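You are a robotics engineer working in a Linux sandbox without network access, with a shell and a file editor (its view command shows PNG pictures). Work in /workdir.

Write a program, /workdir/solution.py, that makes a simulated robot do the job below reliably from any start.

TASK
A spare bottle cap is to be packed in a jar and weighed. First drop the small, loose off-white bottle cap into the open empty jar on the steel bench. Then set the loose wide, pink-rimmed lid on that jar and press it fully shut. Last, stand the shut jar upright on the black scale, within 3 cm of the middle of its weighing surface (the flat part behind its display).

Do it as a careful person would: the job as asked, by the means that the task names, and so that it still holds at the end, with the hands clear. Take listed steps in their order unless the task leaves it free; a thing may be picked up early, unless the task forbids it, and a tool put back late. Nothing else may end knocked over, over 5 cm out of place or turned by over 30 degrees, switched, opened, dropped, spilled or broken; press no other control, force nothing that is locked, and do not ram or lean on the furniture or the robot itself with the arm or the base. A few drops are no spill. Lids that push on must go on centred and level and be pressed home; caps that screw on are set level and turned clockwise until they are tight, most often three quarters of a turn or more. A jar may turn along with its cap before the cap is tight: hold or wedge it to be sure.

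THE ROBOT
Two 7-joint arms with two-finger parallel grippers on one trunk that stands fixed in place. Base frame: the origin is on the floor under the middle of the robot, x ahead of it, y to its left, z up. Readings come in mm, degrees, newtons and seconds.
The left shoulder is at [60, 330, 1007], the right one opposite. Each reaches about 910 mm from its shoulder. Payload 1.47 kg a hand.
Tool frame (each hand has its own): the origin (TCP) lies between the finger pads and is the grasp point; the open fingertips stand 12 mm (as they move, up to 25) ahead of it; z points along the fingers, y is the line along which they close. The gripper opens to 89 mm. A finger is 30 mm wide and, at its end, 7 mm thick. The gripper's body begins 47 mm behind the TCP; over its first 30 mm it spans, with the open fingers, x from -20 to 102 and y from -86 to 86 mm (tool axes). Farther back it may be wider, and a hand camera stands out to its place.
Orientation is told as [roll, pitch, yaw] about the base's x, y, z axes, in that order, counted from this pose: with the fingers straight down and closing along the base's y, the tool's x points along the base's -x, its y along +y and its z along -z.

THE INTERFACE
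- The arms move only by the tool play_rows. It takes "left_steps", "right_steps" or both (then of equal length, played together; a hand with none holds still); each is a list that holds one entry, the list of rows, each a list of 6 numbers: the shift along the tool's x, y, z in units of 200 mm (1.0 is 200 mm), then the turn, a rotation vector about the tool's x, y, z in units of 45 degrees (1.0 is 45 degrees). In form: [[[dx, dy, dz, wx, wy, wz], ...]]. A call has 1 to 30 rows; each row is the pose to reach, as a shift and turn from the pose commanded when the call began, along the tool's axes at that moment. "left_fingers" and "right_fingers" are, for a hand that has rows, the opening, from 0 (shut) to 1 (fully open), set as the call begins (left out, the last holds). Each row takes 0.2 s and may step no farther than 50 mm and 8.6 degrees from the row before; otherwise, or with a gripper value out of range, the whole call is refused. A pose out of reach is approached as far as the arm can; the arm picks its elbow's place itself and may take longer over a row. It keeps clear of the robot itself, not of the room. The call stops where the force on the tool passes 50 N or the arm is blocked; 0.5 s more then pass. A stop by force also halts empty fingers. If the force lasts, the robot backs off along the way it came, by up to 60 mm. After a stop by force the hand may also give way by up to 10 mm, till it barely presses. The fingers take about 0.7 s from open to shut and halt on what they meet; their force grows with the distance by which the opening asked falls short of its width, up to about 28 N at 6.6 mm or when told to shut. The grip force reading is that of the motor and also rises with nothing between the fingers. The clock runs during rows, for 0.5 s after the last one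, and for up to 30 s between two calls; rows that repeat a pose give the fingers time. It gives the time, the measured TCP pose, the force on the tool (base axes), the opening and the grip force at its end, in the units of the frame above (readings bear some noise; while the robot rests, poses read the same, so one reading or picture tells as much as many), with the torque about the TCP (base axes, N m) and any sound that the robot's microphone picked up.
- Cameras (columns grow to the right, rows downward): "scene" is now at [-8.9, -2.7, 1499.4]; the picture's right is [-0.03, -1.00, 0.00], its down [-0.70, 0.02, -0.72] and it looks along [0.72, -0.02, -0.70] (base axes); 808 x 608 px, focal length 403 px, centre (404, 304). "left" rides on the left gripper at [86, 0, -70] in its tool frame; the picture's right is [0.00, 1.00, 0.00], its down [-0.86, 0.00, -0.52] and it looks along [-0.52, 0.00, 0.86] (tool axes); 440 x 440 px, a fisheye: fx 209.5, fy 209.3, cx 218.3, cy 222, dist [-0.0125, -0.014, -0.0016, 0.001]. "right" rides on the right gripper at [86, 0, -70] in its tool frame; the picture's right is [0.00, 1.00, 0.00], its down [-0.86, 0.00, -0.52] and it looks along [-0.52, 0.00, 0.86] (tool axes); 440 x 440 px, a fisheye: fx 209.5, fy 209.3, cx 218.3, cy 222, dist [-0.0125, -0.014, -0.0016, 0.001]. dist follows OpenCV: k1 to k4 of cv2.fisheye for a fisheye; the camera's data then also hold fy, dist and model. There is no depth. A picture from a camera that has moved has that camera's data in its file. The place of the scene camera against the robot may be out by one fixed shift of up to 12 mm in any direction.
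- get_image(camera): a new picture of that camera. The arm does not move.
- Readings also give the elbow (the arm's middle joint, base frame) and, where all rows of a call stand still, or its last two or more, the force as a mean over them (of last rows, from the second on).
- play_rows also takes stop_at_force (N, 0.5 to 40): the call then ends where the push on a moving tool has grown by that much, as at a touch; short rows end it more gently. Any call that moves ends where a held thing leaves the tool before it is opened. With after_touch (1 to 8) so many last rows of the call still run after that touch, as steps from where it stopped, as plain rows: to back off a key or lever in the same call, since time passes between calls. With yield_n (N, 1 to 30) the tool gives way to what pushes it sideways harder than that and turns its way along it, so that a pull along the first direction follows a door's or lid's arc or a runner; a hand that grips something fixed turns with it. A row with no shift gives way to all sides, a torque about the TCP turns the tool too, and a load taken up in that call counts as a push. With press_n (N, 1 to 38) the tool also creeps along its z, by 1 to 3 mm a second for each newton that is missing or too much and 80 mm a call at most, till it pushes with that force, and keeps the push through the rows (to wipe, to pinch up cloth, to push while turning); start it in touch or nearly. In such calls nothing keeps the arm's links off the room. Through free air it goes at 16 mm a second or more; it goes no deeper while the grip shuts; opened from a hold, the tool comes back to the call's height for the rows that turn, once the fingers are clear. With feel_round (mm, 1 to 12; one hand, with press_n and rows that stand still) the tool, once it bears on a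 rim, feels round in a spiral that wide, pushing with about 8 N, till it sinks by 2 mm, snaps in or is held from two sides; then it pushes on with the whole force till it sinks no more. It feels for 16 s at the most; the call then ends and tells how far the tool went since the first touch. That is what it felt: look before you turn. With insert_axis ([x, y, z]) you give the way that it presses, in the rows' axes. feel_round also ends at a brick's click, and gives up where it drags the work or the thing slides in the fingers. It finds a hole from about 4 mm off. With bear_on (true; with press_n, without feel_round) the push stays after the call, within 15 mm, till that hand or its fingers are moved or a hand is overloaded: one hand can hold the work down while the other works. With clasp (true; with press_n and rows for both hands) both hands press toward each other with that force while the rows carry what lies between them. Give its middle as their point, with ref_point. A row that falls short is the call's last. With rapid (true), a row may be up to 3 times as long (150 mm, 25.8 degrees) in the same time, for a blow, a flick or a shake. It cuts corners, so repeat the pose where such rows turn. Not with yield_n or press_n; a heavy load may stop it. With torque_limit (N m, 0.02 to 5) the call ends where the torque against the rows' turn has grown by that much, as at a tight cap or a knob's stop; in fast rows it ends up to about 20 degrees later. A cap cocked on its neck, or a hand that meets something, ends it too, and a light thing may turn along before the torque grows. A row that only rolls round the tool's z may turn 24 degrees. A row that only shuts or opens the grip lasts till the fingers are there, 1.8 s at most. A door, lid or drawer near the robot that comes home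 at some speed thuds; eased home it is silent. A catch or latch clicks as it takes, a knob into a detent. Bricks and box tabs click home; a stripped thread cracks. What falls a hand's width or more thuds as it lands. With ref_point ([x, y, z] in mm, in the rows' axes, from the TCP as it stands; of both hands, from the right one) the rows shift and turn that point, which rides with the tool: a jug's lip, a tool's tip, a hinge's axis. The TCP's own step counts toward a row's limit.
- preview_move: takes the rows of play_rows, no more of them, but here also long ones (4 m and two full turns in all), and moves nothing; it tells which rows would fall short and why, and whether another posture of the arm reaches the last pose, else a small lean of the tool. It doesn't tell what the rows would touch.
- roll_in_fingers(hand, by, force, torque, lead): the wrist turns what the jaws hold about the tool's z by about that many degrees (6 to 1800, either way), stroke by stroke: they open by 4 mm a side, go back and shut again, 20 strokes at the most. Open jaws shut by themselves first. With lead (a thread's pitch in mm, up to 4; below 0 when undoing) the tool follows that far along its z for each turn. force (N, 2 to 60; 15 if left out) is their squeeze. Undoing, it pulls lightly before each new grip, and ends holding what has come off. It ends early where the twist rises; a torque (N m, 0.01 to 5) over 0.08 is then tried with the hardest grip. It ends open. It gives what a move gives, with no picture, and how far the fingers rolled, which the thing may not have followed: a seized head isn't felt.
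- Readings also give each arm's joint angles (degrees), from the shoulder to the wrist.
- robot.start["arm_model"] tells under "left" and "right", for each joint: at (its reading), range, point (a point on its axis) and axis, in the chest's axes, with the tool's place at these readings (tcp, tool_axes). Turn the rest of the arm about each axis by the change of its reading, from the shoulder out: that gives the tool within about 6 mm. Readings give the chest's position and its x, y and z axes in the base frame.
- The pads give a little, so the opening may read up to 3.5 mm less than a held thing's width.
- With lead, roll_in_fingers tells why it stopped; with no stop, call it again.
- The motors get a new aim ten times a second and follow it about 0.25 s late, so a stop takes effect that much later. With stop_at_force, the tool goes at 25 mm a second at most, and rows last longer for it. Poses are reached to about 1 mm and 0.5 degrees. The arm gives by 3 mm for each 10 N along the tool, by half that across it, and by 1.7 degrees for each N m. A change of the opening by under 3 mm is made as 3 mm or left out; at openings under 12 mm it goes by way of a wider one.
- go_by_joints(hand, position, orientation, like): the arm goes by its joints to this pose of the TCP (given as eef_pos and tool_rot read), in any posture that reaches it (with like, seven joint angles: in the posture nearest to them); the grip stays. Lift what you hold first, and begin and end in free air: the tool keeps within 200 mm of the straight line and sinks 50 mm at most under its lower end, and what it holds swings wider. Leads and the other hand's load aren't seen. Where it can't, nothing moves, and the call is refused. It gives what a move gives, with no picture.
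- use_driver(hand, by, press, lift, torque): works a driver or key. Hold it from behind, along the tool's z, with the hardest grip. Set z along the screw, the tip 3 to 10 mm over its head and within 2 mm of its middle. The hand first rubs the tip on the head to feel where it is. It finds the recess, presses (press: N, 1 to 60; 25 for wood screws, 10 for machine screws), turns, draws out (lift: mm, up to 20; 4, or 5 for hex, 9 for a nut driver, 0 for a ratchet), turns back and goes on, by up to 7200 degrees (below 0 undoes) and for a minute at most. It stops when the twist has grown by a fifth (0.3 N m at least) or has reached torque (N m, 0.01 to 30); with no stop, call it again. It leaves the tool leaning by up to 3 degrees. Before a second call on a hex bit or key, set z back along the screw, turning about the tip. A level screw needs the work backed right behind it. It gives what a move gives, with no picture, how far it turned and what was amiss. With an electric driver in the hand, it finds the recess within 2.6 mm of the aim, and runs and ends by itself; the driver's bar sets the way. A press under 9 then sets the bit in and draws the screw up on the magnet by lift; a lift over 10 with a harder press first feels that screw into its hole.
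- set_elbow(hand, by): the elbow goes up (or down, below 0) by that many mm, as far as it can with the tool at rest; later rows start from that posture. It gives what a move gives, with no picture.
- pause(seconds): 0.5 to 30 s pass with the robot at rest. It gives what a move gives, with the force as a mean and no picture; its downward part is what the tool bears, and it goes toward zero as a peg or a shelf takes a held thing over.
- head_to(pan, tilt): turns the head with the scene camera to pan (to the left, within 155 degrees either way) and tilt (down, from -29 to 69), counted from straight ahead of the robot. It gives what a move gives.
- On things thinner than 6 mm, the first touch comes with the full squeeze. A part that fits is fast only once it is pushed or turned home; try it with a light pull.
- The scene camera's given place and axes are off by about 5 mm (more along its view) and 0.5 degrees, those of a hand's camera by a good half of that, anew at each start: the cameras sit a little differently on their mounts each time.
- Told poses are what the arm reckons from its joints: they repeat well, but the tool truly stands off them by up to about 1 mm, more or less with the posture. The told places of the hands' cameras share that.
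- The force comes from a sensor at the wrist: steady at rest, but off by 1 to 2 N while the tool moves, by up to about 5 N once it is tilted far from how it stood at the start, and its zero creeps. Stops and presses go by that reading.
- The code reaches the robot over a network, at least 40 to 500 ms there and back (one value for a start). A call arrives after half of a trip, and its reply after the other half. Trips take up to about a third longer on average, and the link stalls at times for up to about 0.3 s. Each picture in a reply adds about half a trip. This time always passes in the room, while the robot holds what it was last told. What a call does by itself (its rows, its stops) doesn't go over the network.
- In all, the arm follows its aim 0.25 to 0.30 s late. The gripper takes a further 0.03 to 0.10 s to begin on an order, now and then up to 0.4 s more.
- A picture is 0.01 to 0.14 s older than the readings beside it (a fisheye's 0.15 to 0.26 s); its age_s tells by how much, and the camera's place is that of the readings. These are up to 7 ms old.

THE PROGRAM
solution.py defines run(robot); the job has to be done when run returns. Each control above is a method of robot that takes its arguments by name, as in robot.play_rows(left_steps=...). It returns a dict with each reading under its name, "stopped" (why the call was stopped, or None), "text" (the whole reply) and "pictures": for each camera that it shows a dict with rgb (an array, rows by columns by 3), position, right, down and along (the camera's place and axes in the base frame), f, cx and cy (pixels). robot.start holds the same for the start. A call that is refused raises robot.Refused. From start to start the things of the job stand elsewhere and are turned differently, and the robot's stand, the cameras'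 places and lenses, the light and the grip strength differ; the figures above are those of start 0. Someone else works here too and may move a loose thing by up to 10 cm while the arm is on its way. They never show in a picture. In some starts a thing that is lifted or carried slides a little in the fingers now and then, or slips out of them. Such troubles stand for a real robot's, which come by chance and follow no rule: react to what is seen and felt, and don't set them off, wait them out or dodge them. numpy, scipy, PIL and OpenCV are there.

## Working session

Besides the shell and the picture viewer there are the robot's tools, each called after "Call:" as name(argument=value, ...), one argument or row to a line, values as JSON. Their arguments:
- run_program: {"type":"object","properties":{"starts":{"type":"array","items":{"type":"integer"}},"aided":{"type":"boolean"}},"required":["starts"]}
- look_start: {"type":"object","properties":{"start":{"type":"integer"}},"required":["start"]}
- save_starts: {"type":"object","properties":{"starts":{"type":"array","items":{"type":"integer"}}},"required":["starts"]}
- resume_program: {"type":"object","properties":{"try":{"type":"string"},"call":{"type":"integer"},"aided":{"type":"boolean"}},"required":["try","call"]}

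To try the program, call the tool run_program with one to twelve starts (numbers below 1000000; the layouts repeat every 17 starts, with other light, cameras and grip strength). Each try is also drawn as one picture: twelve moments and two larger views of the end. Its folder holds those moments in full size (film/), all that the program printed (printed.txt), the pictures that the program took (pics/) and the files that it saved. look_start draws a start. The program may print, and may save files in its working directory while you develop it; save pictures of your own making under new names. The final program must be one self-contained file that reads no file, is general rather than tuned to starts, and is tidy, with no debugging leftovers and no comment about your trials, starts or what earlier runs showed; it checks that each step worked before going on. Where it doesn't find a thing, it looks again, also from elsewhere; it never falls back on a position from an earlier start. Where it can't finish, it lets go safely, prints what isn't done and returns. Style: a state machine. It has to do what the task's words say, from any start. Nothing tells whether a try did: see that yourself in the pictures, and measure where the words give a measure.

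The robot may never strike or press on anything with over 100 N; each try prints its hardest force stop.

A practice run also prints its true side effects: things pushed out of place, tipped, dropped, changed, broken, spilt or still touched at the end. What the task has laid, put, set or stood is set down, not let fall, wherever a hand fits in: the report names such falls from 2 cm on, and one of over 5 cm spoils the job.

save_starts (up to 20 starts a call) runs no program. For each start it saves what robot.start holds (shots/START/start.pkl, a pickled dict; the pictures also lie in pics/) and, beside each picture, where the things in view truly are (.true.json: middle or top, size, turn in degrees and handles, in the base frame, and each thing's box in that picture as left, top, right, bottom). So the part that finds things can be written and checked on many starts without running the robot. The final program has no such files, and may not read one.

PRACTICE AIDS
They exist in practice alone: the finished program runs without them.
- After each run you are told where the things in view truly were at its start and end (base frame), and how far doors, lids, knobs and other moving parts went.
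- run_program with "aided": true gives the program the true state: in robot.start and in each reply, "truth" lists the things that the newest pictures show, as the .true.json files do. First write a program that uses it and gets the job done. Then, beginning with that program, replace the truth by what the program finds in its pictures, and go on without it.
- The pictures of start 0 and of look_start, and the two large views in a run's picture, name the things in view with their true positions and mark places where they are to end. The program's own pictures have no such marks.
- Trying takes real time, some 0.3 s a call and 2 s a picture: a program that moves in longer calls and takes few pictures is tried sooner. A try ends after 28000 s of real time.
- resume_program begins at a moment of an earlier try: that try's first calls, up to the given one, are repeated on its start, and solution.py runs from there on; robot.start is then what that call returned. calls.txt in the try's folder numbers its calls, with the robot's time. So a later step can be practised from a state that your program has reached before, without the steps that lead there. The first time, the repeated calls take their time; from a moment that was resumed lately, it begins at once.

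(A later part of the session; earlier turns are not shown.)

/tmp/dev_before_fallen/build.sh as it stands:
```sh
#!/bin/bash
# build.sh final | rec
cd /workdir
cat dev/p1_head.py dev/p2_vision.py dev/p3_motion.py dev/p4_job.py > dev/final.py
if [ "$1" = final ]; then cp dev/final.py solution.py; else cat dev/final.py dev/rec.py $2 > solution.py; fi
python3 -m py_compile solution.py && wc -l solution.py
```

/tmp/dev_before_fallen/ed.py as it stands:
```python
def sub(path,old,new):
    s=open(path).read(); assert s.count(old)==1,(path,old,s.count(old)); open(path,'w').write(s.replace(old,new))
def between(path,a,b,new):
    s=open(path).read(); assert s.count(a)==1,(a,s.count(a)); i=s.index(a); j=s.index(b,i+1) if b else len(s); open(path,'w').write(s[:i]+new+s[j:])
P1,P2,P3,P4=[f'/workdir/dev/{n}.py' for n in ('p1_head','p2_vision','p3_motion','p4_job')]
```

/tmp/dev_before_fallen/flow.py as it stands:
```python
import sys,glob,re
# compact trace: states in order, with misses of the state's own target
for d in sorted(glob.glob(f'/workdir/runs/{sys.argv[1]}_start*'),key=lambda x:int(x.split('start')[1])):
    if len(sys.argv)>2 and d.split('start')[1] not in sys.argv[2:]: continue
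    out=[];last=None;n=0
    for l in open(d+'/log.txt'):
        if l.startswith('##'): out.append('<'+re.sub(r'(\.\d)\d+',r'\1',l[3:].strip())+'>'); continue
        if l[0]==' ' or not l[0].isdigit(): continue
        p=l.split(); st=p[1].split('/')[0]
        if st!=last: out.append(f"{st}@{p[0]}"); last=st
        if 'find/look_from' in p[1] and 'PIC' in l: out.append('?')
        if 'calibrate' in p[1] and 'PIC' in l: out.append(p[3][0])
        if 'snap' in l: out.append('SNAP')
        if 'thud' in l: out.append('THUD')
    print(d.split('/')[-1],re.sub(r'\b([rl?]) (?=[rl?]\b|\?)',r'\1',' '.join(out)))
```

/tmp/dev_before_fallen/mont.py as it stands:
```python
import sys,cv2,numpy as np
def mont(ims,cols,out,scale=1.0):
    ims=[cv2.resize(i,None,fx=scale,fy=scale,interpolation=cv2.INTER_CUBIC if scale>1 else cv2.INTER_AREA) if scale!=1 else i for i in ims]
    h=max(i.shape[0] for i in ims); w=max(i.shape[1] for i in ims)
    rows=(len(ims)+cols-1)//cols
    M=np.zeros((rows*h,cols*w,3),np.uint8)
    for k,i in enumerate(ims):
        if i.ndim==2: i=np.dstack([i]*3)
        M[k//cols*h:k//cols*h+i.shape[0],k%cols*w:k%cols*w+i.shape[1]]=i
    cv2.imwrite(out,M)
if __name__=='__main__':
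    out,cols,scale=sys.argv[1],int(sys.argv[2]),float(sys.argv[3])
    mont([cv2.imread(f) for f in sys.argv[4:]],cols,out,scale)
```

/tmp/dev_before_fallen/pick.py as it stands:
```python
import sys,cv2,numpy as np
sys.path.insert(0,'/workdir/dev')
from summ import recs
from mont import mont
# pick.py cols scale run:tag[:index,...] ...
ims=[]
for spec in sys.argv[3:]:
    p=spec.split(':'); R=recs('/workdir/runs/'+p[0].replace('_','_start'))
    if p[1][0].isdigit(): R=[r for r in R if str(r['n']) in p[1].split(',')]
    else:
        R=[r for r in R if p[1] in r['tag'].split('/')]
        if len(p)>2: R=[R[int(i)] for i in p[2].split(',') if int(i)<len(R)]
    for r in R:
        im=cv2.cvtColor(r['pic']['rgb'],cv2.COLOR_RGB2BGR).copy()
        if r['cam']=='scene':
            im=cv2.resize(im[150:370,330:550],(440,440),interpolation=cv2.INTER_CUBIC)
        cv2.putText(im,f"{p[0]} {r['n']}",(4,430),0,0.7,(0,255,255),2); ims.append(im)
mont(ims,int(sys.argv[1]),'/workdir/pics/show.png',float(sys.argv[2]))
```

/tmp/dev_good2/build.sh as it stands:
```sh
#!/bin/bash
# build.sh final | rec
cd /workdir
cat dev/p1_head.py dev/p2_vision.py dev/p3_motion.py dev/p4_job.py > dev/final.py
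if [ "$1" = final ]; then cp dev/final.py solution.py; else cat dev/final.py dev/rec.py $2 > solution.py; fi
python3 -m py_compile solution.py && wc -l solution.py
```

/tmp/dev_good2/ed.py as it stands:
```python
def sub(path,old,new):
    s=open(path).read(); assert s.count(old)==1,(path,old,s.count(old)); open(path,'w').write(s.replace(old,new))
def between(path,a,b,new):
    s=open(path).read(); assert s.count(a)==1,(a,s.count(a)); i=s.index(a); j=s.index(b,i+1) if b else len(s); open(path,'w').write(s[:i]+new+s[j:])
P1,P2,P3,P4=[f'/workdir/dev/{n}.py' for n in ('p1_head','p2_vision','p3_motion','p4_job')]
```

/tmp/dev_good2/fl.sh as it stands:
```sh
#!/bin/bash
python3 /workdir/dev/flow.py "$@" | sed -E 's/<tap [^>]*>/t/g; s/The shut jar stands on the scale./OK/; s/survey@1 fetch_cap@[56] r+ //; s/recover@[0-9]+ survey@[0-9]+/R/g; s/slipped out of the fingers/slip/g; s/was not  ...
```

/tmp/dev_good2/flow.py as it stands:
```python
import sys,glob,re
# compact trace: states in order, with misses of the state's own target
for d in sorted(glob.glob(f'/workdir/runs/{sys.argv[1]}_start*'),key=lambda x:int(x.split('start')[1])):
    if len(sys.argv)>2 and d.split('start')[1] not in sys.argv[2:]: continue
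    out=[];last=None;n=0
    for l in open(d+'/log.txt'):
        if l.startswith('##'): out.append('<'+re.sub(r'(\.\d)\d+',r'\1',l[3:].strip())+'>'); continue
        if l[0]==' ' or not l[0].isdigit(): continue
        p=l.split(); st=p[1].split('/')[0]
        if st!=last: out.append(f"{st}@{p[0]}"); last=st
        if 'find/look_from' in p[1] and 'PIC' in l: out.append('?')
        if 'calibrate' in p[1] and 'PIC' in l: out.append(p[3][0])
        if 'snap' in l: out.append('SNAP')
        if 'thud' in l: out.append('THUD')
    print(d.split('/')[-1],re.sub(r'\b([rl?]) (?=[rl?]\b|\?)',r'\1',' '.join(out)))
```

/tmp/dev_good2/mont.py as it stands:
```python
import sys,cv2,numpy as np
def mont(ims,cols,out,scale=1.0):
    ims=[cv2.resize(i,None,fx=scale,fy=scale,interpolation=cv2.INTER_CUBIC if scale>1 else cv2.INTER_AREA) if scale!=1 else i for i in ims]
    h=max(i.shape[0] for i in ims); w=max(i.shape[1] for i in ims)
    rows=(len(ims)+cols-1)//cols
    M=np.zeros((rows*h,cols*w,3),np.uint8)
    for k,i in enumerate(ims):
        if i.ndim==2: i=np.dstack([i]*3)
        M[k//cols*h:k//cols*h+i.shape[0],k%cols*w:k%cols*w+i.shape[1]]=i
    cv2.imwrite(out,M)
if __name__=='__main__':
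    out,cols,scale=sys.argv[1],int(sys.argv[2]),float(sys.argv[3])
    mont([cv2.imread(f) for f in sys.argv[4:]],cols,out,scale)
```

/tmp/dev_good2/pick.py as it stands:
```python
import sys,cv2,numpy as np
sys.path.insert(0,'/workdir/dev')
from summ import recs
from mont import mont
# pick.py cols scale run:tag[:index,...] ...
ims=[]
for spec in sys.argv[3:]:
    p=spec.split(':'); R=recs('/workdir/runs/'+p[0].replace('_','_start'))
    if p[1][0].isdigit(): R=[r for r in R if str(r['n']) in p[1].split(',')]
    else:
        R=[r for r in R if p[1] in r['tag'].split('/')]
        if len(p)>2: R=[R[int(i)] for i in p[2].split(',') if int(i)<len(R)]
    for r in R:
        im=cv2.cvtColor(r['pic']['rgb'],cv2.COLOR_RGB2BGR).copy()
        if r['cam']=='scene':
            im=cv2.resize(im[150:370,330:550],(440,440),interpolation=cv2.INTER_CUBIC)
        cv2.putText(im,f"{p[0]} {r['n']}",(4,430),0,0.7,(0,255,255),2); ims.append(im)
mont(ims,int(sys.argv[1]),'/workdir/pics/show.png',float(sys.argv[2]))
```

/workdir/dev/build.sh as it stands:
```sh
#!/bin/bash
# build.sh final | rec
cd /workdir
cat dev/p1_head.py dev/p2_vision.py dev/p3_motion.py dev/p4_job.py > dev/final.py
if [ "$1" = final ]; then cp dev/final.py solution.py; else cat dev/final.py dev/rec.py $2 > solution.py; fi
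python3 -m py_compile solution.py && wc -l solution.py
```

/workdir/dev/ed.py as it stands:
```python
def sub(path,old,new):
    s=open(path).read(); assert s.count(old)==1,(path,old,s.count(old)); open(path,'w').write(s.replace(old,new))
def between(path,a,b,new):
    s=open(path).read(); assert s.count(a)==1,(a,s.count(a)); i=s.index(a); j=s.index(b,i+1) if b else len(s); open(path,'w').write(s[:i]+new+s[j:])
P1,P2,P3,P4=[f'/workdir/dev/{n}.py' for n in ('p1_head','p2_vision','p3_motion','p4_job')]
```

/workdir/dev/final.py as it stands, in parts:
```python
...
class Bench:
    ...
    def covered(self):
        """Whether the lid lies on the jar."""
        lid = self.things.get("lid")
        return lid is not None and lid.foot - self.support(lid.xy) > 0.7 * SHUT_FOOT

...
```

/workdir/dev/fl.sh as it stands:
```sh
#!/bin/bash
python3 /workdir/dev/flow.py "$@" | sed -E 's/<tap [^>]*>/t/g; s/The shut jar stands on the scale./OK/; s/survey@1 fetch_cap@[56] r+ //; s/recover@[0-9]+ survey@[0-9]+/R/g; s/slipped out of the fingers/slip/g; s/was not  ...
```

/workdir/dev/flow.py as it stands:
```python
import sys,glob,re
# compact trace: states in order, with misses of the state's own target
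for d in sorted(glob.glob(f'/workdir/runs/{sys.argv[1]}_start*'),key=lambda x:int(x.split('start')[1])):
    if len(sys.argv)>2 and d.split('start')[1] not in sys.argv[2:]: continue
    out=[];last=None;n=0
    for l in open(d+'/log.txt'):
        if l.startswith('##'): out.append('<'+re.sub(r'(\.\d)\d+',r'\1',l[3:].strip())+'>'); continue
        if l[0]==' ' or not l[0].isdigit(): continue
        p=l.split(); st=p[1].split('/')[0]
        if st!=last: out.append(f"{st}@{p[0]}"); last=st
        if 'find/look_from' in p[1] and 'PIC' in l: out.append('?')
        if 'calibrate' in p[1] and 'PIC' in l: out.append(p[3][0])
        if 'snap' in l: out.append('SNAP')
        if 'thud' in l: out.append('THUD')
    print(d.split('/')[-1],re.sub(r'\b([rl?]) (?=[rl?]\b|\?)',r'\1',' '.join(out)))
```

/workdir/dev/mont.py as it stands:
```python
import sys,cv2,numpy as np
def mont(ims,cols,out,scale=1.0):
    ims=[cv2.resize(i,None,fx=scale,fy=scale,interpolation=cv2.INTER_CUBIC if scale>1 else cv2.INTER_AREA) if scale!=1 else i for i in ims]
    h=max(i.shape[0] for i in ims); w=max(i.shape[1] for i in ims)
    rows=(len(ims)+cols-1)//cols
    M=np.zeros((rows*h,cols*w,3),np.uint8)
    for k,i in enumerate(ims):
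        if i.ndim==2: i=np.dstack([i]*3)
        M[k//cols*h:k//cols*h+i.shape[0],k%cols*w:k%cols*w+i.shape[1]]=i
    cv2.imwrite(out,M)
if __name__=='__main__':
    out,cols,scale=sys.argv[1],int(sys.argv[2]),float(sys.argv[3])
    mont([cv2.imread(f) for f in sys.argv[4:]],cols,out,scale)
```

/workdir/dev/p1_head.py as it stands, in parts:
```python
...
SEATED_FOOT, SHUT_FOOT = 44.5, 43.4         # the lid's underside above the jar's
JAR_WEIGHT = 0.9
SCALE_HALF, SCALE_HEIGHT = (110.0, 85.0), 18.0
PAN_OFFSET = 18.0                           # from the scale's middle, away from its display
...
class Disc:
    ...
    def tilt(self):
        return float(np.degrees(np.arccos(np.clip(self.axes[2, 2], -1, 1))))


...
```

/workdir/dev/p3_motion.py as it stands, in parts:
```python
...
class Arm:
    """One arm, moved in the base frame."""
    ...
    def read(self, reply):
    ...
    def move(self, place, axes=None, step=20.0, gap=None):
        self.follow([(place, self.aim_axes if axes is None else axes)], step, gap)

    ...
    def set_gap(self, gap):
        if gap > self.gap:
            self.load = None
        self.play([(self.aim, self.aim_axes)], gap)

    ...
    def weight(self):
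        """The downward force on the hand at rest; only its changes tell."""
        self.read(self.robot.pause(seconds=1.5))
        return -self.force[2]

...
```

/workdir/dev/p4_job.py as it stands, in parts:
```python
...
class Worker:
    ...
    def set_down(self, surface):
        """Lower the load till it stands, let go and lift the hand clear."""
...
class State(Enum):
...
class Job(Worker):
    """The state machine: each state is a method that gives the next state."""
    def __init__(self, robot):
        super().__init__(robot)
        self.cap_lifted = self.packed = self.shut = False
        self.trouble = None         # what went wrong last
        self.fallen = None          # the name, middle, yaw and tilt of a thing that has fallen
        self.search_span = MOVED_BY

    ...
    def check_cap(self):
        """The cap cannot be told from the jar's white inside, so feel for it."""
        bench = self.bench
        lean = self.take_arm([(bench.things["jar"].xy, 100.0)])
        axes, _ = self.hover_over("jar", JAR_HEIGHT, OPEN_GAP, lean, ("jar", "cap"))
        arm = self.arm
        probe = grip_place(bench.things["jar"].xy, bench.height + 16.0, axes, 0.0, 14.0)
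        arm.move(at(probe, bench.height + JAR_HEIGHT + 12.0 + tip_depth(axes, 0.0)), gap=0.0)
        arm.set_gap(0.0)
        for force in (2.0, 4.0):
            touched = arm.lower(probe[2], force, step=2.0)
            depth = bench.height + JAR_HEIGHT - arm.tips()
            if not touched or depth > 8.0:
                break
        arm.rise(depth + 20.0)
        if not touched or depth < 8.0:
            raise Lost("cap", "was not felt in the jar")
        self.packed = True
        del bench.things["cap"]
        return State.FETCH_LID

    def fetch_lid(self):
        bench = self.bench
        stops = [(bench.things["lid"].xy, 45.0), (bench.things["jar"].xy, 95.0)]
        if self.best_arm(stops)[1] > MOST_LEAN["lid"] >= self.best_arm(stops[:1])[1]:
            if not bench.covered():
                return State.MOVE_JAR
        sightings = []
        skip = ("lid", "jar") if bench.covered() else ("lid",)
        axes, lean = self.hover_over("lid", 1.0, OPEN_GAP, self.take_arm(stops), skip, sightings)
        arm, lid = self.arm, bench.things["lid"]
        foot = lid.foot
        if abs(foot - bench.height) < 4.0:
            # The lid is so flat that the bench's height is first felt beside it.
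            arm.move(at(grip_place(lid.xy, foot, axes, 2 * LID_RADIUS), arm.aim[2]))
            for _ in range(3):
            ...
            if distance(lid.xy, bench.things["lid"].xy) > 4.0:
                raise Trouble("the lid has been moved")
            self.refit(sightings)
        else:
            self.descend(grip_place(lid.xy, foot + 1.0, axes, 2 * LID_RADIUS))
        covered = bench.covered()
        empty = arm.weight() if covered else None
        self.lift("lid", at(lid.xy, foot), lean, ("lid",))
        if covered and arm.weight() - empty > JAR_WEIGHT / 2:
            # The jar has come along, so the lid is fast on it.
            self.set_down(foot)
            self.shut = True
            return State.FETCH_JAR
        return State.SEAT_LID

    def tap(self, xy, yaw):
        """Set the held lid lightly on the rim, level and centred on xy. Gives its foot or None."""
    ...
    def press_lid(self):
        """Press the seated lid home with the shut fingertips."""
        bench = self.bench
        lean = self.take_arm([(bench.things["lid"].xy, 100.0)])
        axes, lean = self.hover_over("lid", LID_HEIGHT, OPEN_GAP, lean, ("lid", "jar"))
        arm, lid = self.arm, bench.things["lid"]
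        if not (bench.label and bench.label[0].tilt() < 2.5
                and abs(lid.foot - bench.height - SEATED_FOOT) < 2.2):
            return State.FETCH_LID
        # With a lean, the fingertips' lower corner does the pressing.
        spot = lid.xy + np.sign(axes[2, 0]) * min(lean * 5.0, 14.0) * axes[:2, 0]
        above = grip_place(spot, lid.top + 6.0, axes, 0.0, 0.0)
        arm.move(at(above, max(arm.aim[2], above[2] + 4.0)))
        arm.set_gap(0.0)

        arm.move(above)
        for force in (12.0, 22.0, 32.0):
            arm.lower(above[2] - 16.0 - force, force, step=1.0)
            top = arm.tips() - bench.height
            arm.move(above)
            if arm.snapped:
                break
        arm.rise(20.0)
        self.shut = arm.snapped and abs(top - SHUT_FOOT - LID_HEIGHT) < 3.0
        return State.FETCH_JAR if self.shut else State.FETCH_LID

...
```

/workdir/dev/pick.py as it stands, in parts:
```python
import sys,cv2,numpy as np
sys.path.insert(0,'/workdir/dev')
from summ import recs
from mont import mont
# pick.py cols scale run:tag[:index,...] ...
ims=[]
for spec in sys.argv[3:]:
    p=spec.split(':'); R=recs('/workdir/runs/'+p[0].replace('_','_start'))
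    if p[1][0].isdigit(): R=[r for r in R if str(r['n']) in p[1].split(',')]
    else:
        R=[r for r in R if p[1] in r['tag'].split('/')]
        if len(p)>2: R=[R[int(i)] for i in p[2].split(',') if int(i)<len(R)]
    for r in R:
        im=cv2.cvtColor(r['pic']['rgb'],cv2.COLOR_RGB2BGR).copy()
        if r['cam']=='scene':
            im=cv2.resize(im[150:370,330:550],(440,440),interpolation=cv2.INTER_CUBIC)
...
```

Call:
run_program(
  starts=[140,141,142,143,144,145,146,147,148,149,150,151],
)

```text
start 140: the program ran to its end; ended at 186 s after 127 calls; force stops 0; side effects: none; picture: runs/021_start140/film.png
truly, at the start (base frame, mm): aloe gel cap middle [570.0, -299.0, 889.0], turned 180.0 degrees; used cream jar middle [622.0, -97.0, 905.0], turned 53.0 degrees; kitchen scale pan top [666.0, 101.0, 898.0], turned -90.0 degrees; aloe gel flip lid middle [570.0, -299.0, 902.0], turned to -0.0 degrees (shut 0.0, open 150.0); kitchen scale tare button middle [562.0, 46.0, 899.0], slid to -0.0 (shut 0.0, open 2.0); lid middle [580.0, -199.0, 885.0], turned 180.0 degrees; lid middle [638.0, -409.0, 1081.0], turned -85.0 degrees; mouthwash bottle middle [638.0, -409.0, 986.0], turned -85.0 degrees; kitchen scale middle [648.0, 101.0, 889.0], turned -90.0 degrees
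truly, at the end (base frame, mm): aloe gel cap middle [667.0, 88.0, 917.0], turned 32.0 degrees; used cream jar middle [668.0, 99.0, 923.0], turned 50.0 degrees; kitchen scale pan top [666.0, 101.0, 898.0], turned -90.0 degrees; lid middle [638.0, -409.0, 1081.0], turned -85.0 degrees; mouthwash bottle middle [638.0, -409.0, 986.0], turned -85.0 degrees; stacking box middle [678.0, 471.0, 970.0], turned -90.0 degrees
truly, parts that move: aloe gel flip lid turns from 0 (shut) to 150 (open) degrees: -0 at the start, -0 to -0 on the way, -0 at the end; kitchen scale tare button slides from 0 (shut) to 2 (open) mm: -0 at the start, -0 to -0 on the way, -0 at the end; shampoo bottle flip lid turns from 0 (shut) to 150 (open) degrees: -0 at the start, -0 to -0 on the way, -0 at the end; right bench drawer slides from 0 (shut) to 360 (open) mm: 0 at the start, 0 to 0 on the way, 0 at the end; middle bench drawer slides from 0 (shut) to 360 (open) mm: 0 at the start, 0 to 0 on the way, 0 at the end

start 141: the program ran to its end; ended at 195 s after 157 calls; force stops 0; side effects: none; picture: runs/021_start141/film.png
truly, at the start (base frame, mm): aloe gel cap middle [570.0, -321.0, 889.0], turned 180.0 degrees; used cream jar middle [616.0, -78.0, 905.0], turned 116.0 degrees; kitchen scale pan top [666.0, 79.0, 898.0], turned -90.0 degrees; kitchen scale tare button middle [562.0, 24.0, 899.0], slid to -0.0 (shut 0.0, open 2.0); lid middle [580.0, -221.0, 885.0], turned 180.0 degrees; aloe gel flip lid middle [570.0, -321.0, 902.0], turned to -0.0 degrees (shut 0.0, open 150.0); lid middle [638.0, -431.0, 1081.0], turned -85.0 degrees; kitchen scale middle [648.0, 79.0, 889.0], turned -90.0 degrees; mouthwash bottle middle [638.0, -431.0, 986.0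], turned -85.0 degrees
truly, at the end (base frame, mm): aloe gel cap middle [668.0, 81.0, 911.0], turned -82.0 degrees; used cream jar middle [668.0, 79.0, 923.0], turned 132.0 degrees; kitchen scale pan top [666.0, 79.0, 898.0], turned -90.0 degrees; lid middle [638.0, -431.0, 1081.0], turned -85.0 degrees; mouthwash bottle middle [638.0, -431.0, 986.0], turned -85.0 degrees; stacking box middle [678.0, 449.0, 970.0], turned -90.0 degrees
truly, parts that move: kitchen scale tare button slides from 0 (shut) to 2 (open) mm: -0 at the start, -0 to -0 on the way, -0 at the end; aloe gel flip lid turns from 0 (shut) to 150 (open) degrees: -0 at the start, -0 to 0.1 on the way, -0 at the end; shampoo bottle flip lid turns from 0 (shut) to 150 (open) degrees: -0 at the start, -0 to -0 on the way, -0 at the end; right bench drawer slides from 0 (shut) to 360 (open) mm: 0 at the start, 0 to 0 on the way, 0 at the end; middle bench drawer slides from 0 (shut) to 360 (open) mm: 0 at the start, 0 to 0 on the way, 0 at the end

start 142: the program ran to its end; ended at 176 s after 124 calls; force stops 0; side effects: none; picture: runs/021_start142/film.png
truly, at the start (base frame, mm): aloe gel cap middle [620.0, -243.0, 889.0], turned 180.0 degrees; used cream jar middle [591.0, -49.0, 905.0], turned 127.0 degrees; kitchen scale pan top [716.0, 157.0, 898.0], turned -90.0 degrees; kitchen scale tare button middle [612.0, 102.0, 899.0], slid to -0.0 (shut 0.0, open 2.0); aloe gel flip lid middle [620.0, -243.0, 902.0], turned to -0.0 degrees (shut 0.0, open 150.0); lid middle [688.0, -353.0, 1081.0], turned -85.0 degrees; lid middle [630.0, -143.0, 885.0], turned 180.0 degrees; mouthwash bottle middle [688.0, -353.0, 986.0], turned -85.0 degrees; kitchen scale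 middle [698.0, 157.0, 889.0], turned -90.0 degrees
truly, at the end (base frame, mm): used cream jar middle [714.0, 157.0, 923.0], turned 148.0 degrees; kitchen scale pan top [716.0, 157.0, 898.0], turned -90.0 degrees; lid middle [688.0, -353.0, 1081.0], turned -85.0 degrees; mouthwash bottle middle [688.0, -353.0, 986.0], turned -85.0 degrees
truly, parts that move: kitchen scale tare button slides from 0 (shut) to 2 (open) mm: -0 at the start, -0 to -0 on the way, -0 at the end; aloe gel flip lid turns from 0 (shut) to 150 (open) degrees: -0 at the start, -0 to -0 on the way, -0 at the end; shampoo bottle flip lid turns from 0 (shut) to 150 (open) degrees: -0 at the start, -0 to -0 on the way, -0 at the end; right bench drawer slides from 0 (shut) to 360 (open) mm: 0 at the start, 0 to 0 on the way, 0 at the end; middle bench drawer slides from 0 (shut) to 360 (open) mm: 0 at the start, 0 to 0 on the way, 0 at the end

start 143: the program ran to its end; ended at 165 s after 121 calls; force stops 0; side effects: none; picture: runs/021_start143/film.png
truly, at the start (base frame, mm): aloe gel cap middle [663.0, -160.0, 889.0], turned 180.0 degrees; used cream jar middle [676.0, 37.0, 905.0], turned -80.0 degrees; kitchen scale pan top [759.0, 240.0, 898.0], turned -90.0 degrees; lid middle [731.0, -270.0, 1081.0], turned -85.0 degrees; aloe gel flip lid middle [663.0, -160.0, 902.0], turned to -0.0 degrees (shut 0.0, open 150.0)
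truly, at the end (base frame, mm): used cream jar middle [758.0, 239.0, 923.0], turned -62.0 degrees; kitchen scale pan top [759.0, 240.0, 898.0], turned -90.0 degrees; lid middle [731.0, -270.0, 1081.0], turned -85.0 degrees
truly, parts that move: aloe gel flip lid turns from 0 (shut) to 150 (open) degrees: -0 at the start, -0 to -0 on the way, -0 at the end; shampoo bottle flip lid turns from 0 (shut) to 150 (open) degrees: -0 at the start, -0 to -0 on the way, -0 at the end; right bench drawer slides from 0 (shut) to 360 (open) mm: 0 at the start, 0 to 0 on the way, 0 at the end; middle bench drawer slides from 0 (shut) to 360 (open) mm: 0 at the start, 0 to 0 on the way, 0 at the end; kitchen scale tare button slides from 0 (shut) to 2 (open) mm: -0 at the start, -0 to -0 on the way, -0 at the end; left bench drawer slides from 0 (shut) to 360 (open) mm: 0 at the start, 0 to 0 on the way, 0 at the end

start 144: the program ran to its end; ended at 173 s after 123 calls; force stops 0; side effects: none; picture: runs/021_start144/film.png
truly, at the start (base frame, mm): aloe gel cap middle [570.0, -295.0, 889.0], turned 180.0 degrees; used cream jar middle [583.0, -52.0, 905.0], turned 33.0 degrees; kitchen scale pan top [666.0, 105.0, 898.0], turned -90.0 degrees; kitchen scale tare button middle [562.0, 50.0, 899.0], slid to -0.0 (shut 0.0, open 2.0); aloe gel flip lid middle [570.0, -295.0, 902.0], turned to -0.0 degrees (shut 0.0, open 150.0); lid middle [580.0, -195.0, 885.0], turned 180.0 degrees; kitchen scale middle [648.0, 105.0, 889.0], turned -90.0 degrees; lid middle [638.0, -405.0, 1081.0], turned -85.0 degrees; mouthwash bottle middle [638.0, -405.0, 986.0], turned -85.0 degrees
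truly, at the end (base frame, mm): used cream jar middle [664.0, 105.0, 923.0], turned 50.0 degrees; kitchen scale pan top [666.0, 105.0, 898.0], turned -90.0 degrees; lid middle [638.0, -405.0, 1081.0], turned -85.0 degrees; mouthwash bottle middle [638.0, -405.0, 986.0], turned -85.0 degrees; stacking box middle [678.0, 475.0, 970.0], turned -90.0 degrees
truly, parts that move: kitchen scale tare button slides from 0 (shut) to 2 (open) mm: -0 at the start, -0 to -0 on the way, -0 at the end; aloe gel flip lid turns from 0 (shut) to 150 (open) degrees: -0 at the start, -0 to -0 on the way, -0 at the end; shampoo bottle flip lid turns from 0 (shut) to 150 (open) degrees: -0 at the start, -0 to -0 on the way, -0 at the end; right bench drawer slides from 0 (shut) to 360 (open) mm: 0 at the start, 0 to 0 on the way, 0 at the end; middle bench drawer slides from 0 (shut) to 360 (open) mm: 0 at the start, 0 to 0 on the way, 0 at the end

start 145: the program ran to its end; ended at 157 s after 122 calls; force stops 0; side effects: none; picture: runs/021_start145/film.png
truly, at the start (base frame, mm): aloe gel cap middle [570.0, -255.0, 889.0], turned 180.0 degrees; used cream jar middle [608.0, -28.0, 905.0], turned 84.0 degrees; kitchen scale pan top [666.0, 145.0, 898.0], turned -90.0 degrees; kitchen scale tare button middle [562.0, 90.0, 899.0], slid to -0.0 (shut 0.0, open 2.0); lid middle [638.0, -365.0, 1081.0], turned -85.0 degrees; aloe gel flip lid middle [570.0, -255.0, 902.0], turned to -0.0 degrees (shut 0.0, open 150.0); lid middle [580.0, -155.0, 885.0], turned 180.0 degrees; kitchen scale middle [648.0, 145.0, 889.0], turned -90.0 degrees; mouthwash bottle middle [638.0, -365.0, 986.0], turned -85.0 degrees
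truly, at the end (base frame, mm): used cream jar middle [666.0, 142.0, 923.0], turned 100.0 degrees; kitchen scale pan top [666.0, 145.0, 898.0], turned -90.0 degrees; lid middle [638.0, -365.0, 1081.0], turned -85.0 degrees; mouthwash bottle middle [638.0, -365.0, 986.0], turned -85.0 degrees; stacking box middle [678.0, 515.0, 970.0], turned -90.0 degrees
truly, parts that move: kitchen scale tare button slides from 0 (shut) to 2 (open) mm: -0 at the start, -0 to -0 on the way, -0 at the end; aloe gel flip lid turns from 0 (shut) to 150 (open) degrees: -0 at the start, -0 to 0.1 on the way, -0 at the end; shampoo bottle flip lid turns from 0 (shut) to 150 (open) degrees: -0 at the start, -0 to -0 on the way, -0 at the end; right bench drawer slides from 0 (shut) to 360 (open) mm: 0 at the start, 0 to 0 on the way, 0 at the end; middle bench drawer slides from 0 (shut) to 360 (open) mm: 0 at the start, 0 to 0 on the way, 0 at the end

start 146: the program ran to its end; ended at 170 s after 107 calls; force stops 0; side effects: none; picture: runs/021_start146/film.png
truly, at the start (base frame, mm): aloe gel cap middle [570.0, -325.0, 889.0], turned 180.0 degrees; used cream jar middle [615.0, -69.0, 905.0], turned -26.0 degrees; kitchen scale pan top [666.0, 75.0, 898.0], turned -90.0 degrees; aloe gel flip lid middle [570.0, -325.0, 902.0], turned to -0.0 degrees (shut 0.0, open 150.0); lid middle [580.0, -225.0, 885.0], turned 180.0 degrees; lid middle [638.0, -435.0, 1081.0], turned -85.0 degrees; kitchen scale tare button middle [562.0, 20.0, 899.0], slid to -0.0 (shut 0.0, open 2.0); mouthwash bottle middle [638.0, -435.0, 986.0], turned -85.0 degrees
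truly, at the end (base frame, mm): aloe gel cap middle [667.0, 74.0, 911.0], turned -82.0 degrees; used cream jar middle [665.0, 73.0, 923.0], turned -18.0 degrees; kitchen scale pan top [666.0, 75.0, 898.0], turned -90.0 degrees; lid middle [638.0, -435.0, 1081.0], turned -85.0 degrees; mouthwash bottle middle [638.0, -435.0, 986.0], turned -85.0 degrees; stacking box middle [678.0, 445.0, 970.0], turned -90.0 degrees
truly, parts that move: aloe gel flip lid turns from 0 (shut) to 150 (open) degrees: -0 at the start, -0 to 0.1 on the way, -0 at the end; kitchen scale tare button slides from 0 (shut) to 2 (open) mm: -0 at the start, -0 to -0 on the way, -0 at the end; shampoo bottle flip lid turns from 0 (shut) to 150 (open) degrees: -0 at the start, -0 to -0 on the way, -0 at the end; right bench drawer slides from 0 (shut) to 360 (open) mm: 0 at the start, 0 to 0 on the way, 0 at the end; middle bench drawer slides from 0 (shut) to 360 (open) mm: 0 at the start, 0 to 0 on the way, 0 at the end

start 147: the program ran to its end; ended at 166 s after 125 calls; force stops 0; side effects: none; picture: runs/021_start147/film.png
truly, at the start (base frame, mm): aloe gel cap middle [570.0, -287.0, 889.0], turned 180.0 degrees; used cream jar middle [590.0, -94.0, 905.0], turned -97.0 degrees; kitchen scale pan top [666.0, 113.0, 898.0], turned -90.0 degrees; kitchen scale tare button middle [562.0, 58.0, 899.0], slid to -0.0 (shut 0.0, open 2.0); lid middle [638.0, -397.0, 1081.0], turned -85.0 degrees; kitchen scale middle [648.0, 113.0, 889.0], turned -90.0 degrees; aloe gel flip lid middle [570.0, -287.0, 902.0], turned to -0.0 degrees (shut 0.0, open 150.0); lid middle [580.0, -187.0, 885.0], turned 180.0 degrees; mouthwash bottle middle [638.0, -397.0,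 986.0], turned -85.0 degrees
truly, at the end (base frame, mm): used cream jar middle [666.0, 112.0, 923.0], turned -78.0 degrees; kitchen scale pan top [666.0, 113.0, 898.0], turned -90.0 degrees; lid middle [638.0, -397.0, 1081.0], turned -85.0 degrees; mouthwash bottle middle [638.0, -397.0, 986.0], turned -85.0 degrees; stacking box middle [678.0, 483.0, 970.0], turned -90.0 degrees
truly, parts that move: kitchen scale tare button slides from 0 (shut) to 2 (open) mm: -0 at the start, -0 to -0 on the way, -0 at the end; aloe gel flip lid turns from 0 (shut) to 150 (open) degrees: -0 at the start, -0 to -0 on the way, -0 at the end; shampoo bottle flip lid turns from 0 (shut) to 150 (open) degrees: -0 at the start, -0 to -0 on the way, -0 at the end; right bench drawer slides from 0 (shut) to 360 (open) mm: 0 at the start, 0 to 0 on the way, 0 at the end; middle bench drawer slides from 0 (shut) to 360 (open) mm: 0 at the start, 0 to 0 on the way, 0 at the end

start 148: the program ran to its end; ended at 185 s after 120 calls; force stops 0; side effects: none; picture: runs/021_start148/film.png
truly, at the start (base frame, mm): aloe gel cap middle [520.0, -210.0, 889.0], turned 180.0 degrees; used cream jar middle [560.0, 12.0, 905.0], turned 157.0 degrees; kitchen scale pan top [616.0, 190.0, 898.0], turned -90.0 degrees; kitchen scale tare button middle [512.0, 135.0, 899.0], slid to -0.0 (shut 0.0, open 2.0); lid middle [588.0, -320.0, 1081.0], turned -85.0 degrees; aloe gel flip lid middle [520.0, -210.0, 902.0], turned to -0.0 degrees (shut 0.0, open 150.0); kitchen scale middle [598.0, 190.0, 889.0], turned -90.0 degrees; lid middle [530.0, -110.0, 885.0], turned 180.0 degrees; mouthwash bottle middle [588.0, -320.0, 986.0], turned -85.0 degrees; shampoo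 bottle flip lid middle [720.0, -230.0, 1080.0], turned to -0.0 degrees (shut 0.0, open 150.0); shampoo bottle middle [720.0, -230.0, 977.0], turned 180.0 degrees
truly, at the end (base frame, mm): used cream jar middle [616.0, 188.0, 923.0], turned 176.0 degrees; kitchen scale pan top [616.0, 190.0, 898.0], turned -90.0 degrees; lid middle [588.0, -320.0, 1081.0], turned -85.0 degrees; mouthwash bottle middle [588.0, -320.0, 986.0], turned -85.0 degrees; stacking box middle [628.0, 560.0, 970.0], turned -90.0 degrees; lid middle [616.0, 188.0, 946.0], turned -86.0 degrees; kitchen scale tare button middle [512.0, 135.0, 899.0], slid to -0.0 (shut 0.0, open 2.0); shampoo bottle flip lid middle [720.0, -230.0, 1080.0], turned to -0.0 degrees (shut 0.0, open 150.0)
truly, parts that move: kitchen scale tare button slides from 0 (shut) to 2 (open) mm: -0 at the start, -0 to -0 on the way, -0 at the end; aloe gel flip lid turns from 0 (shut) to 150 (open) degrees: -0 at the start, -0 to -0 on the way, -0 at the end; shampoo bottle flip lid turns from 0 (shut) to 150 (open) degrees: -0 at the start, -0 to -0 on the way, -0 at the end; right bench drawer slides from 0 (shut) to 360 (open) mm: 0 at the start, 0 to 0 on the way, 0 at the end; middle bench drawer slides from 0 (shut) to 360 (open) mm: 0 at the start, 0 to 0 on the way, 0 at the end; left bench drawer slides from 0 (shut) to 360 (open) mm: 0 at the start, 0 to 0 on the way, 0 at the end

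start 149: the program ran to its end; ended at 182 s after 125 calls; force stops 0; side effects: none; picture: runs/021_start149/film.png
truly, at the start (base frame, mm): aloe gel cap middle [571.0, -160.0, 889.0], turned 180.0 degrees; used cream jar middle [613.0, 69.0, 905.0], turned 69.0 degrees; kitchen scale pan top [667.0, 240.0, 898.0], turned -90.0 degrees; lid middle [639.0, -270.0, 1081.0], turned -85.0 degrees; aloe gel flip lid middle [571.0, -160.0, 902.0], turned to -0.0 degrees (shut 0.0, open 150.0); kitchen scale tare button middle [563.0, 185.0, 899.0], slid to -0.0 (shut 0.0, open 2.0); lid middle [581.0, -60.0, 885.0], turned 180.0 degrees; mouthwash bottle middle [639.0, -270.0, 986.0], turned -85.0 degrees; kitchen scale middle [649.0, 240.0, 889.0], turned -90.0 degrees; shampoo bottle middle [771.0, -180.0, 977.0], turned -180.0 degrees
truly, at the end (base frame, mm): used cream jar middle [670.0, 241.0, 923.0], turned 86.0 degrees; kitchen scale pan top [667.0, 240.0, 898.0], turned -90.0 degrees; lid middle [639.0, -270.0, 1081.0], turned -85.0 degrees; mouthwash bottle middle [639.0, -270.0, 986.0], turned -85.0 degrees; kitchen scale tare button middle [563.0, 185.0, 899.0], slid to -0.0 (shut 0.0, open 2.0)
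truly, parts that move: aloe gel flip lid turns from 0 (shut) to 150 (open) degrees: -0 at the start, -0 to 0.1 on the way, -0 at the end; kitchen scale tare button slides from 0 (shut) to 2 (open) mm: -0 at the start, -0 to -0 on the way, -0 at the end; shampoo bottle flip lid turns from 0 (shut) to 150 (open) degrees: -0 at the start, -0 to -0 on the way, -0 at the end; right bench drawer slides from 0 (shut) to 360 (open) mm: 0 at the start, 0 to 0 on the way, 0 at the end; middle bench drawer slides from 0 (shut) to 360 (open) mm: 0 at the start, 0 to 0 on the way, 0 at the end; left bench drawer slides from 0 (shut) to 360 (open) mm: 0 at the start, 0 to 0 on the way, 0 at the end

start 150: the program ran to its end; ended at 163 s after 122 calls; force stops 0; side effects: none; picture: runs/021_start150/film.png
truly, at the start (base frame, mm): aloe gel cap middle [570.0, -238.0, 889.0], turned 180.0 degrees; used cream jar middle [628.0, -9.0, 905.0], turned -48.0 degrees; kitchen scale pan top [666.0, 162.0, 898.0], turned -90.0 degrees; lid middle [638.0, -348.0, 1081.0], turned -85.0 degrees; kitchen scale tare button middle [562.0, 107.0, 899.0], slid to -0.0 (shut 0.0, open 2.0); aloe gel flip lid middle [570.0, -238.0, 902.0], turned to -0.0 degrees (shut 0.0, open 150.0); lid middle [580.0, -138.0, 885.0], turned 180.0 degrees; mouthwash bottle middle [638.0, -348.0, 986.0], turned -85.0 degrees; kitchen scale middle [648.0, 162.0, 889.0], turned -90.0 degrees; shampoo bottle flip lid middle [770.0, -258.0, 1080.0], turned to -0.0 degrees (shut 0.0, open 150.0)
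truly, at the end (base frame, mm): used cream jar middle [668.0, 160.0, 923.0], turned -33.0 degrees; kitchen scale pan top [666.0, 162.0, 898.0], turned -90.0 degrees; lid middle [638.0, -348.0, 1081.0], turned -85.0 degrees; mouthwash bottle middle [638.0, -348.0, 986.0], turned -85.0 degrees; stacking box middle [678.0, 532.0, 970.0], turned -90.0 degrees
truly, parts that move: kitchen scale tare button slides from 0 (shut) to 2 (open) mm: -0 at the start, -0 to -0 on the way, -0 at the end; aloe gel flip lid turns from 0 (shut) to 150 (open) degrees: -0 at the start, -0 to 0.1 on the way, -0 at the end; shampoo bottle flip lid turns from 0 (shut) to 150 (open) degrees: -0 at the start, -0 to -0 on the way, -0 at the end; right bench drawer slides from 0 (shut) to 360 (open) mm: 0 at the start, 0 to 0 on the way, 0 at the end; middle bench drawer slides from 0 (shut) to 360 (open) mm: 0 at the start, 0 to 0 on the way, 0 at the end

start 151: the program ran to its end; ended at 169 s after 129 calls; force stops 0; side effects: none; picture: runs/021_start151/film.png
truly, at the start (base frame, mm): aloe gel cap middle [570.0, -177.0, 889.0], turned 180.0 degrees; used cream jar middle [591.0, 64.0, 905.0], turned 82.0 degrees; kitchen scale pan top [666.0, 223.0, 898.0], turned -90.0 degrees; lid middle [638.0, -287.0, 1081.0], turned -85.0 degrees; aloe gel flip lid middle [570.0, -177.0, 902.0], turned to -0.0 degrees (shut 0.0, open 150.0); kitchen scale tare button middle [562.0, 168.0, 899.0], slid to -0.0 (shut 0.0, open 2.0); lid middle [580.0, -77.0, 885.0], turned 180.0 degrees; mouthwash bottle middle [638.0, -287.0, 986.0], turned -85.0 degrees; shampoo bottle flip lid middle [770.0, -197.0, 1080.0], turned to -0.0 degrees (shut 0.0, open 150.0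); kitchen scale middle [648.0, 223.0, 889.0], turned -90.0 degrees
truly, at the end (base frame, mm): used cream jar middle [664.0, 222.0, 923.0], turned 117.0 degrees; kitchen scale pan top [666.0, 223.0, 898.0], turned -90.0 degrees; lid middle [638.0, -287.0, 1081.0], turned -85.0 degrees; mouthwash bottle middle [638.0, -287.0, 986.0], turned -85.0 degrees; kitchen scale tare button middle [562.0, 168.0, 899.0], slid to -0.0 (shut 0.0, open 2.0)
truly, parts that move: aloe gel flip lid turns from 0 (shut) to 150 (open) degrees: -0 at the start, -0 to -0 on the way, -0 at the end; kitchen scale tare button slides from 0 (shut) to 2 (open) mm: -0 at the start, -0 to -0 on the way, -0 at the end; shampoo bottle flip lid turns from 0 (shut) to 150 (open) degrees: -0 at the start, -0 to -0 on the way, -0 at the end; right bench drawer slides from 0 (shut) to 360 (open) mm: 0 at the start, 0 to 0 on the way, 0 at the end; middle bench drawer slides from 0 (shut) to 360 (open) mm: 0 at the start, 0 to 0 on the way, 0 at the end
```

```bash
cd /workdir; W=600 dev/fl.sh 021 | sed -E 's/ (fetch_lid|fetch_jar|set_jar|seat_lid|survey)@[0-9]+/ \1/g'
```

```text
021_140 <cap slip> find_fallen@38 <fallen cap 4 0.6 [ 687.2 -202.1 896.7] 12 84.0> take_fallen_cap@46 ? fetch_lid seat_lid t SNAP fetch_jar set_jar survey <OK> <t 186.1 calls 127>
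021_141 fetch_lid seat_lid t t t t t t t t t t SNAP fetch_jar set_jar survey <OK> <t 194.5 calls 157>
021_142 fetch_lid seat_lid t t SNAP fetch_jar lllllll set_jar survey <OK> <t 175.4 calls 124>
021_143 fetch_lid seat_lid t t SNAP fetch_jar lllll set_jar survey <OK> <t 164.7 calls 121>
021_144 fetch_lid seat_lid t SNAP fetch_jar lllllll set_jar survey <OK> <t 173.1 calls 123>
021_145 fetch_lid seat_lid t SNAP fetch_jar lllllll set_jar survey <OK> <t 157.2 calls 122>
021_146 fetch_lid seat_lid t SNAP fetch_jar set_jar survey <OK> <t 169.4 calls 107>
021_147 fetch_lid seat_lid t t t SNAP fetch_jar lllll set_jar survey <OK> <t 165.5 calls 125>
021_148 fetch_lid seat_lid t SNAP fetch_jar lllllll set_jar survey <OK> <t 184.1 calls 120>
021_149 fetch_lid seat_lid t SNAP fetch_jar lllllll set_jar survey <OK> <t 182.1 calls 125>
021_150 fetch_lid seat_lid t SNAP fetch_jar lllllll set_jar survey <OK> <t 163.2 calls 122>
021_151 fetch_lid seat_lid t t SNAP fetch_jar lllllll set_jar survey <OK> <t 168.5 calls 129>
```

View /workdir/runs/021_start140/film.png

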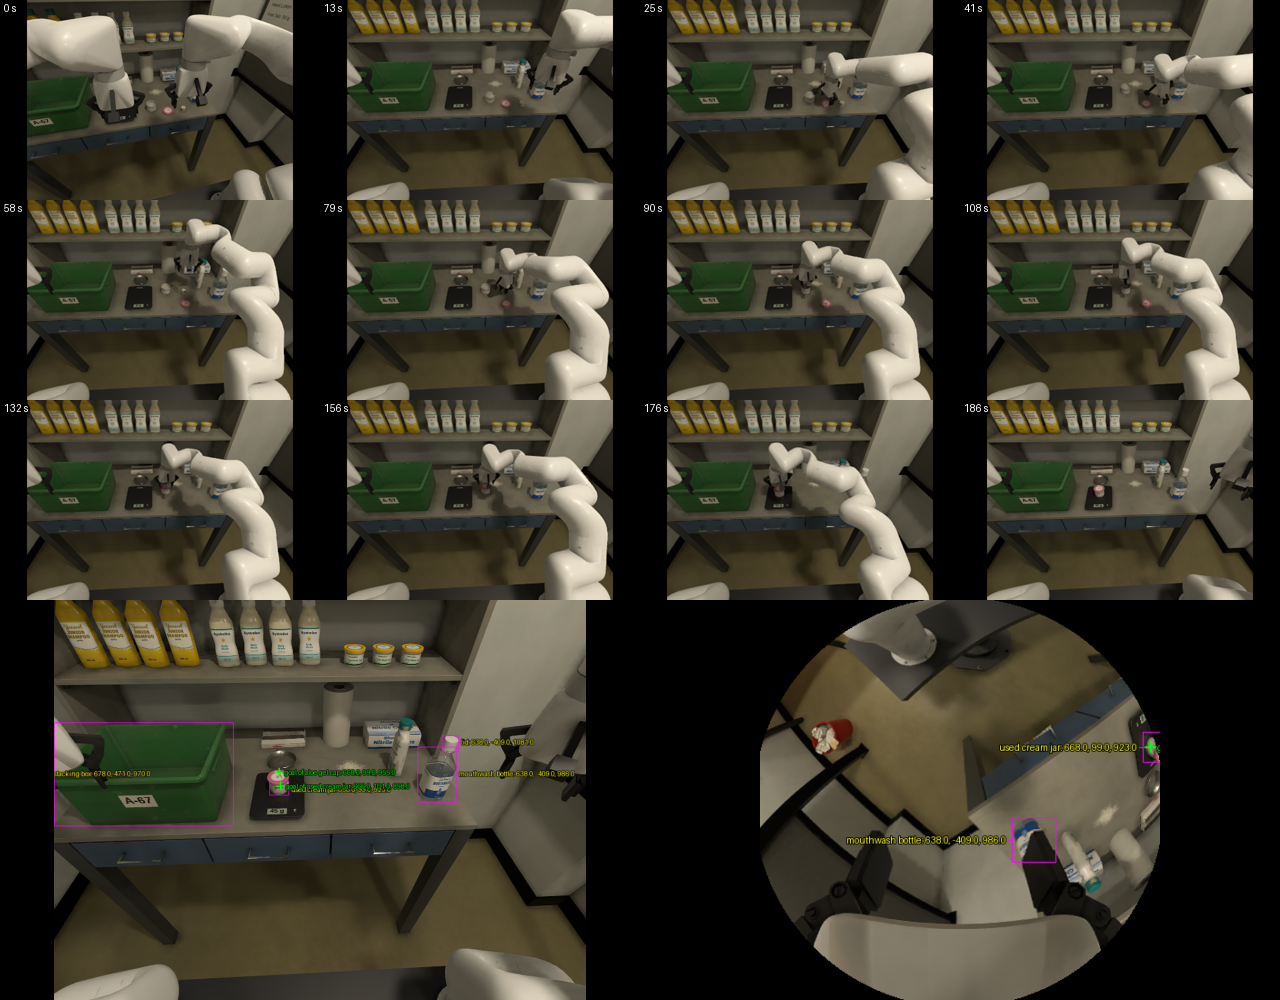

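```bash
cd /workdir; python3 dev/pick.py 4 0.75 021_140:check_jar:0 021_141:check_jar:0 021_142:check_jar:0 021_148:check_jar:0; for s in 140 141 142 148; do grep -E 'take_jar|set_jar' runs/021_start$s/log.txt | grep -v PIC | grep -oE '^[0-9]+ [a-z_/]+|F\[[^]]*\]' | paste - - | awk '{print $2, $5}' | sed -E 's/[a-z_]+\///g' | tr '\n' ' '; echo; done
```

```text
go 0.1] go 0.1] move 0.0] lower 0.1] set_gap 0.2] move -0.2] go -0.2] go -0.2] lower 0.6] set_gap 0.3] move 0.3] 
go -0.5] go -0.5] move -0.5] lower -0.4] set_gap -0.4] move -1.1] go -0.9] go -0.9] lower -0.1] set_gap -0.4] move -0.4] 
go 0.0] go 0.1] move 0.0] lower 0.1] set_gap 0.1] move -0.4] go -0.5] go -0.3] lower 0.6] set_gap 0.2] move 0.1] 
go -0.2] go -0.3] move -0.2] lower -0.3] set_gap -0.1] move -0.6] go -0.7] go -0.8] lower 0.3] set_gap -0.3] move -0.1] 
```

View /workdir/pics/show.png

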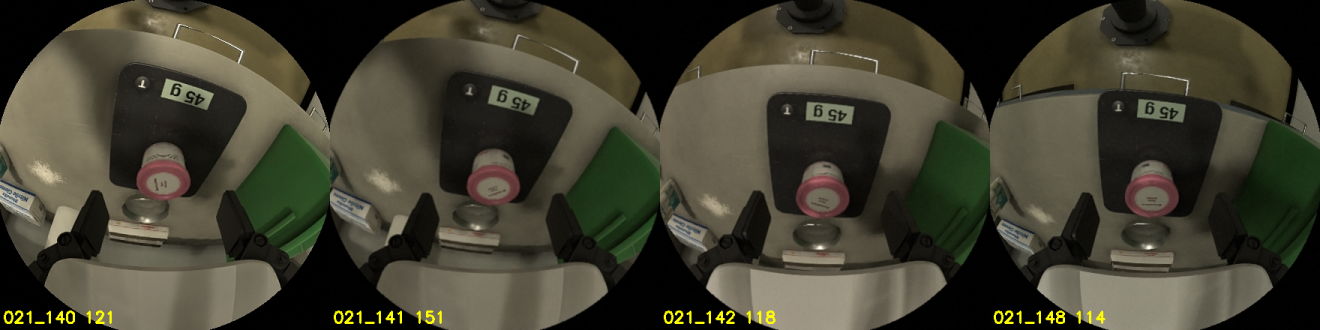

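```bash
cd /workdir/dev; cat > /tmp/e4.py <<'E'
exec(open('/workdir/dev/ed.py').read())
sub(P1,'''JAR_WEIGHT = 0.9
''','''JAR_WEIGHT = 0.45                           # with the cap and the lid
''')
sub(P4,'''        self.cap_lifted = self.packed = self.shut = False
''','''        self.cap_lifted = self.packed = self.lid_fast = self.shut = False
''')
between(P4,'''        if covered and arm.weight() - empty''','''        return State.SEAT_LID

    def tap''','''        self.lid_fast = covered and arm.weight() - empty > 0.6 * JAR_WEIGHT
        if self.lid_fast:       # the jar has come along
            self.set_down(foot)
            return State.PRESS_LID
''')
sub(P4,'''        if not (bench.label and bench.label[0].tilt() < 2.5
                and abs(lid.foot - bench.height - SEATED_FOOT) < 2.2):
            return State.FETCH_LID
''','''        level = bench.label and bench.label[0].tilt() < 2.5
        if not (self.lid_fast or level and abs(lid.foot - bench.height - SEATED_FOOT) < 2.2):
            return State.FETCH_LID
''')
sub(P4,'''        arm.set_gap(0.0)

        arm.move(above)''','''        arm.set_gap(0.0)
        arm.move(above)''')
sub(P4,'''        self.shut = arm.snapped and abs(''','''        self.shut = (arm.snapped or self.lid_fast) and abs(''')
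sub(P4,'''        if not bench.covered():
            self.shut = False
''','''        if not bench.covered():
            self.lid_fast = self.shut = False
''')
E
python3 /tmp/e4.py; cat > fault2.py <<'E'
# ---- practice only: deaf, and the first press is skipped
_read0=Arm.read
def _read(self,reply):
    _read0(self,reply); self.snapped=False
Arm.read=_read
_press0=Job.press_lid; _N=[0]
def _press(self):
    _N[0]+=1
    return State.FETCH_LID if _N[0]==1 else _press0(self)
Job.press_lid=_press
E
./build.sh rec dev/fault2.py
```

```text
1664 solution.py
```

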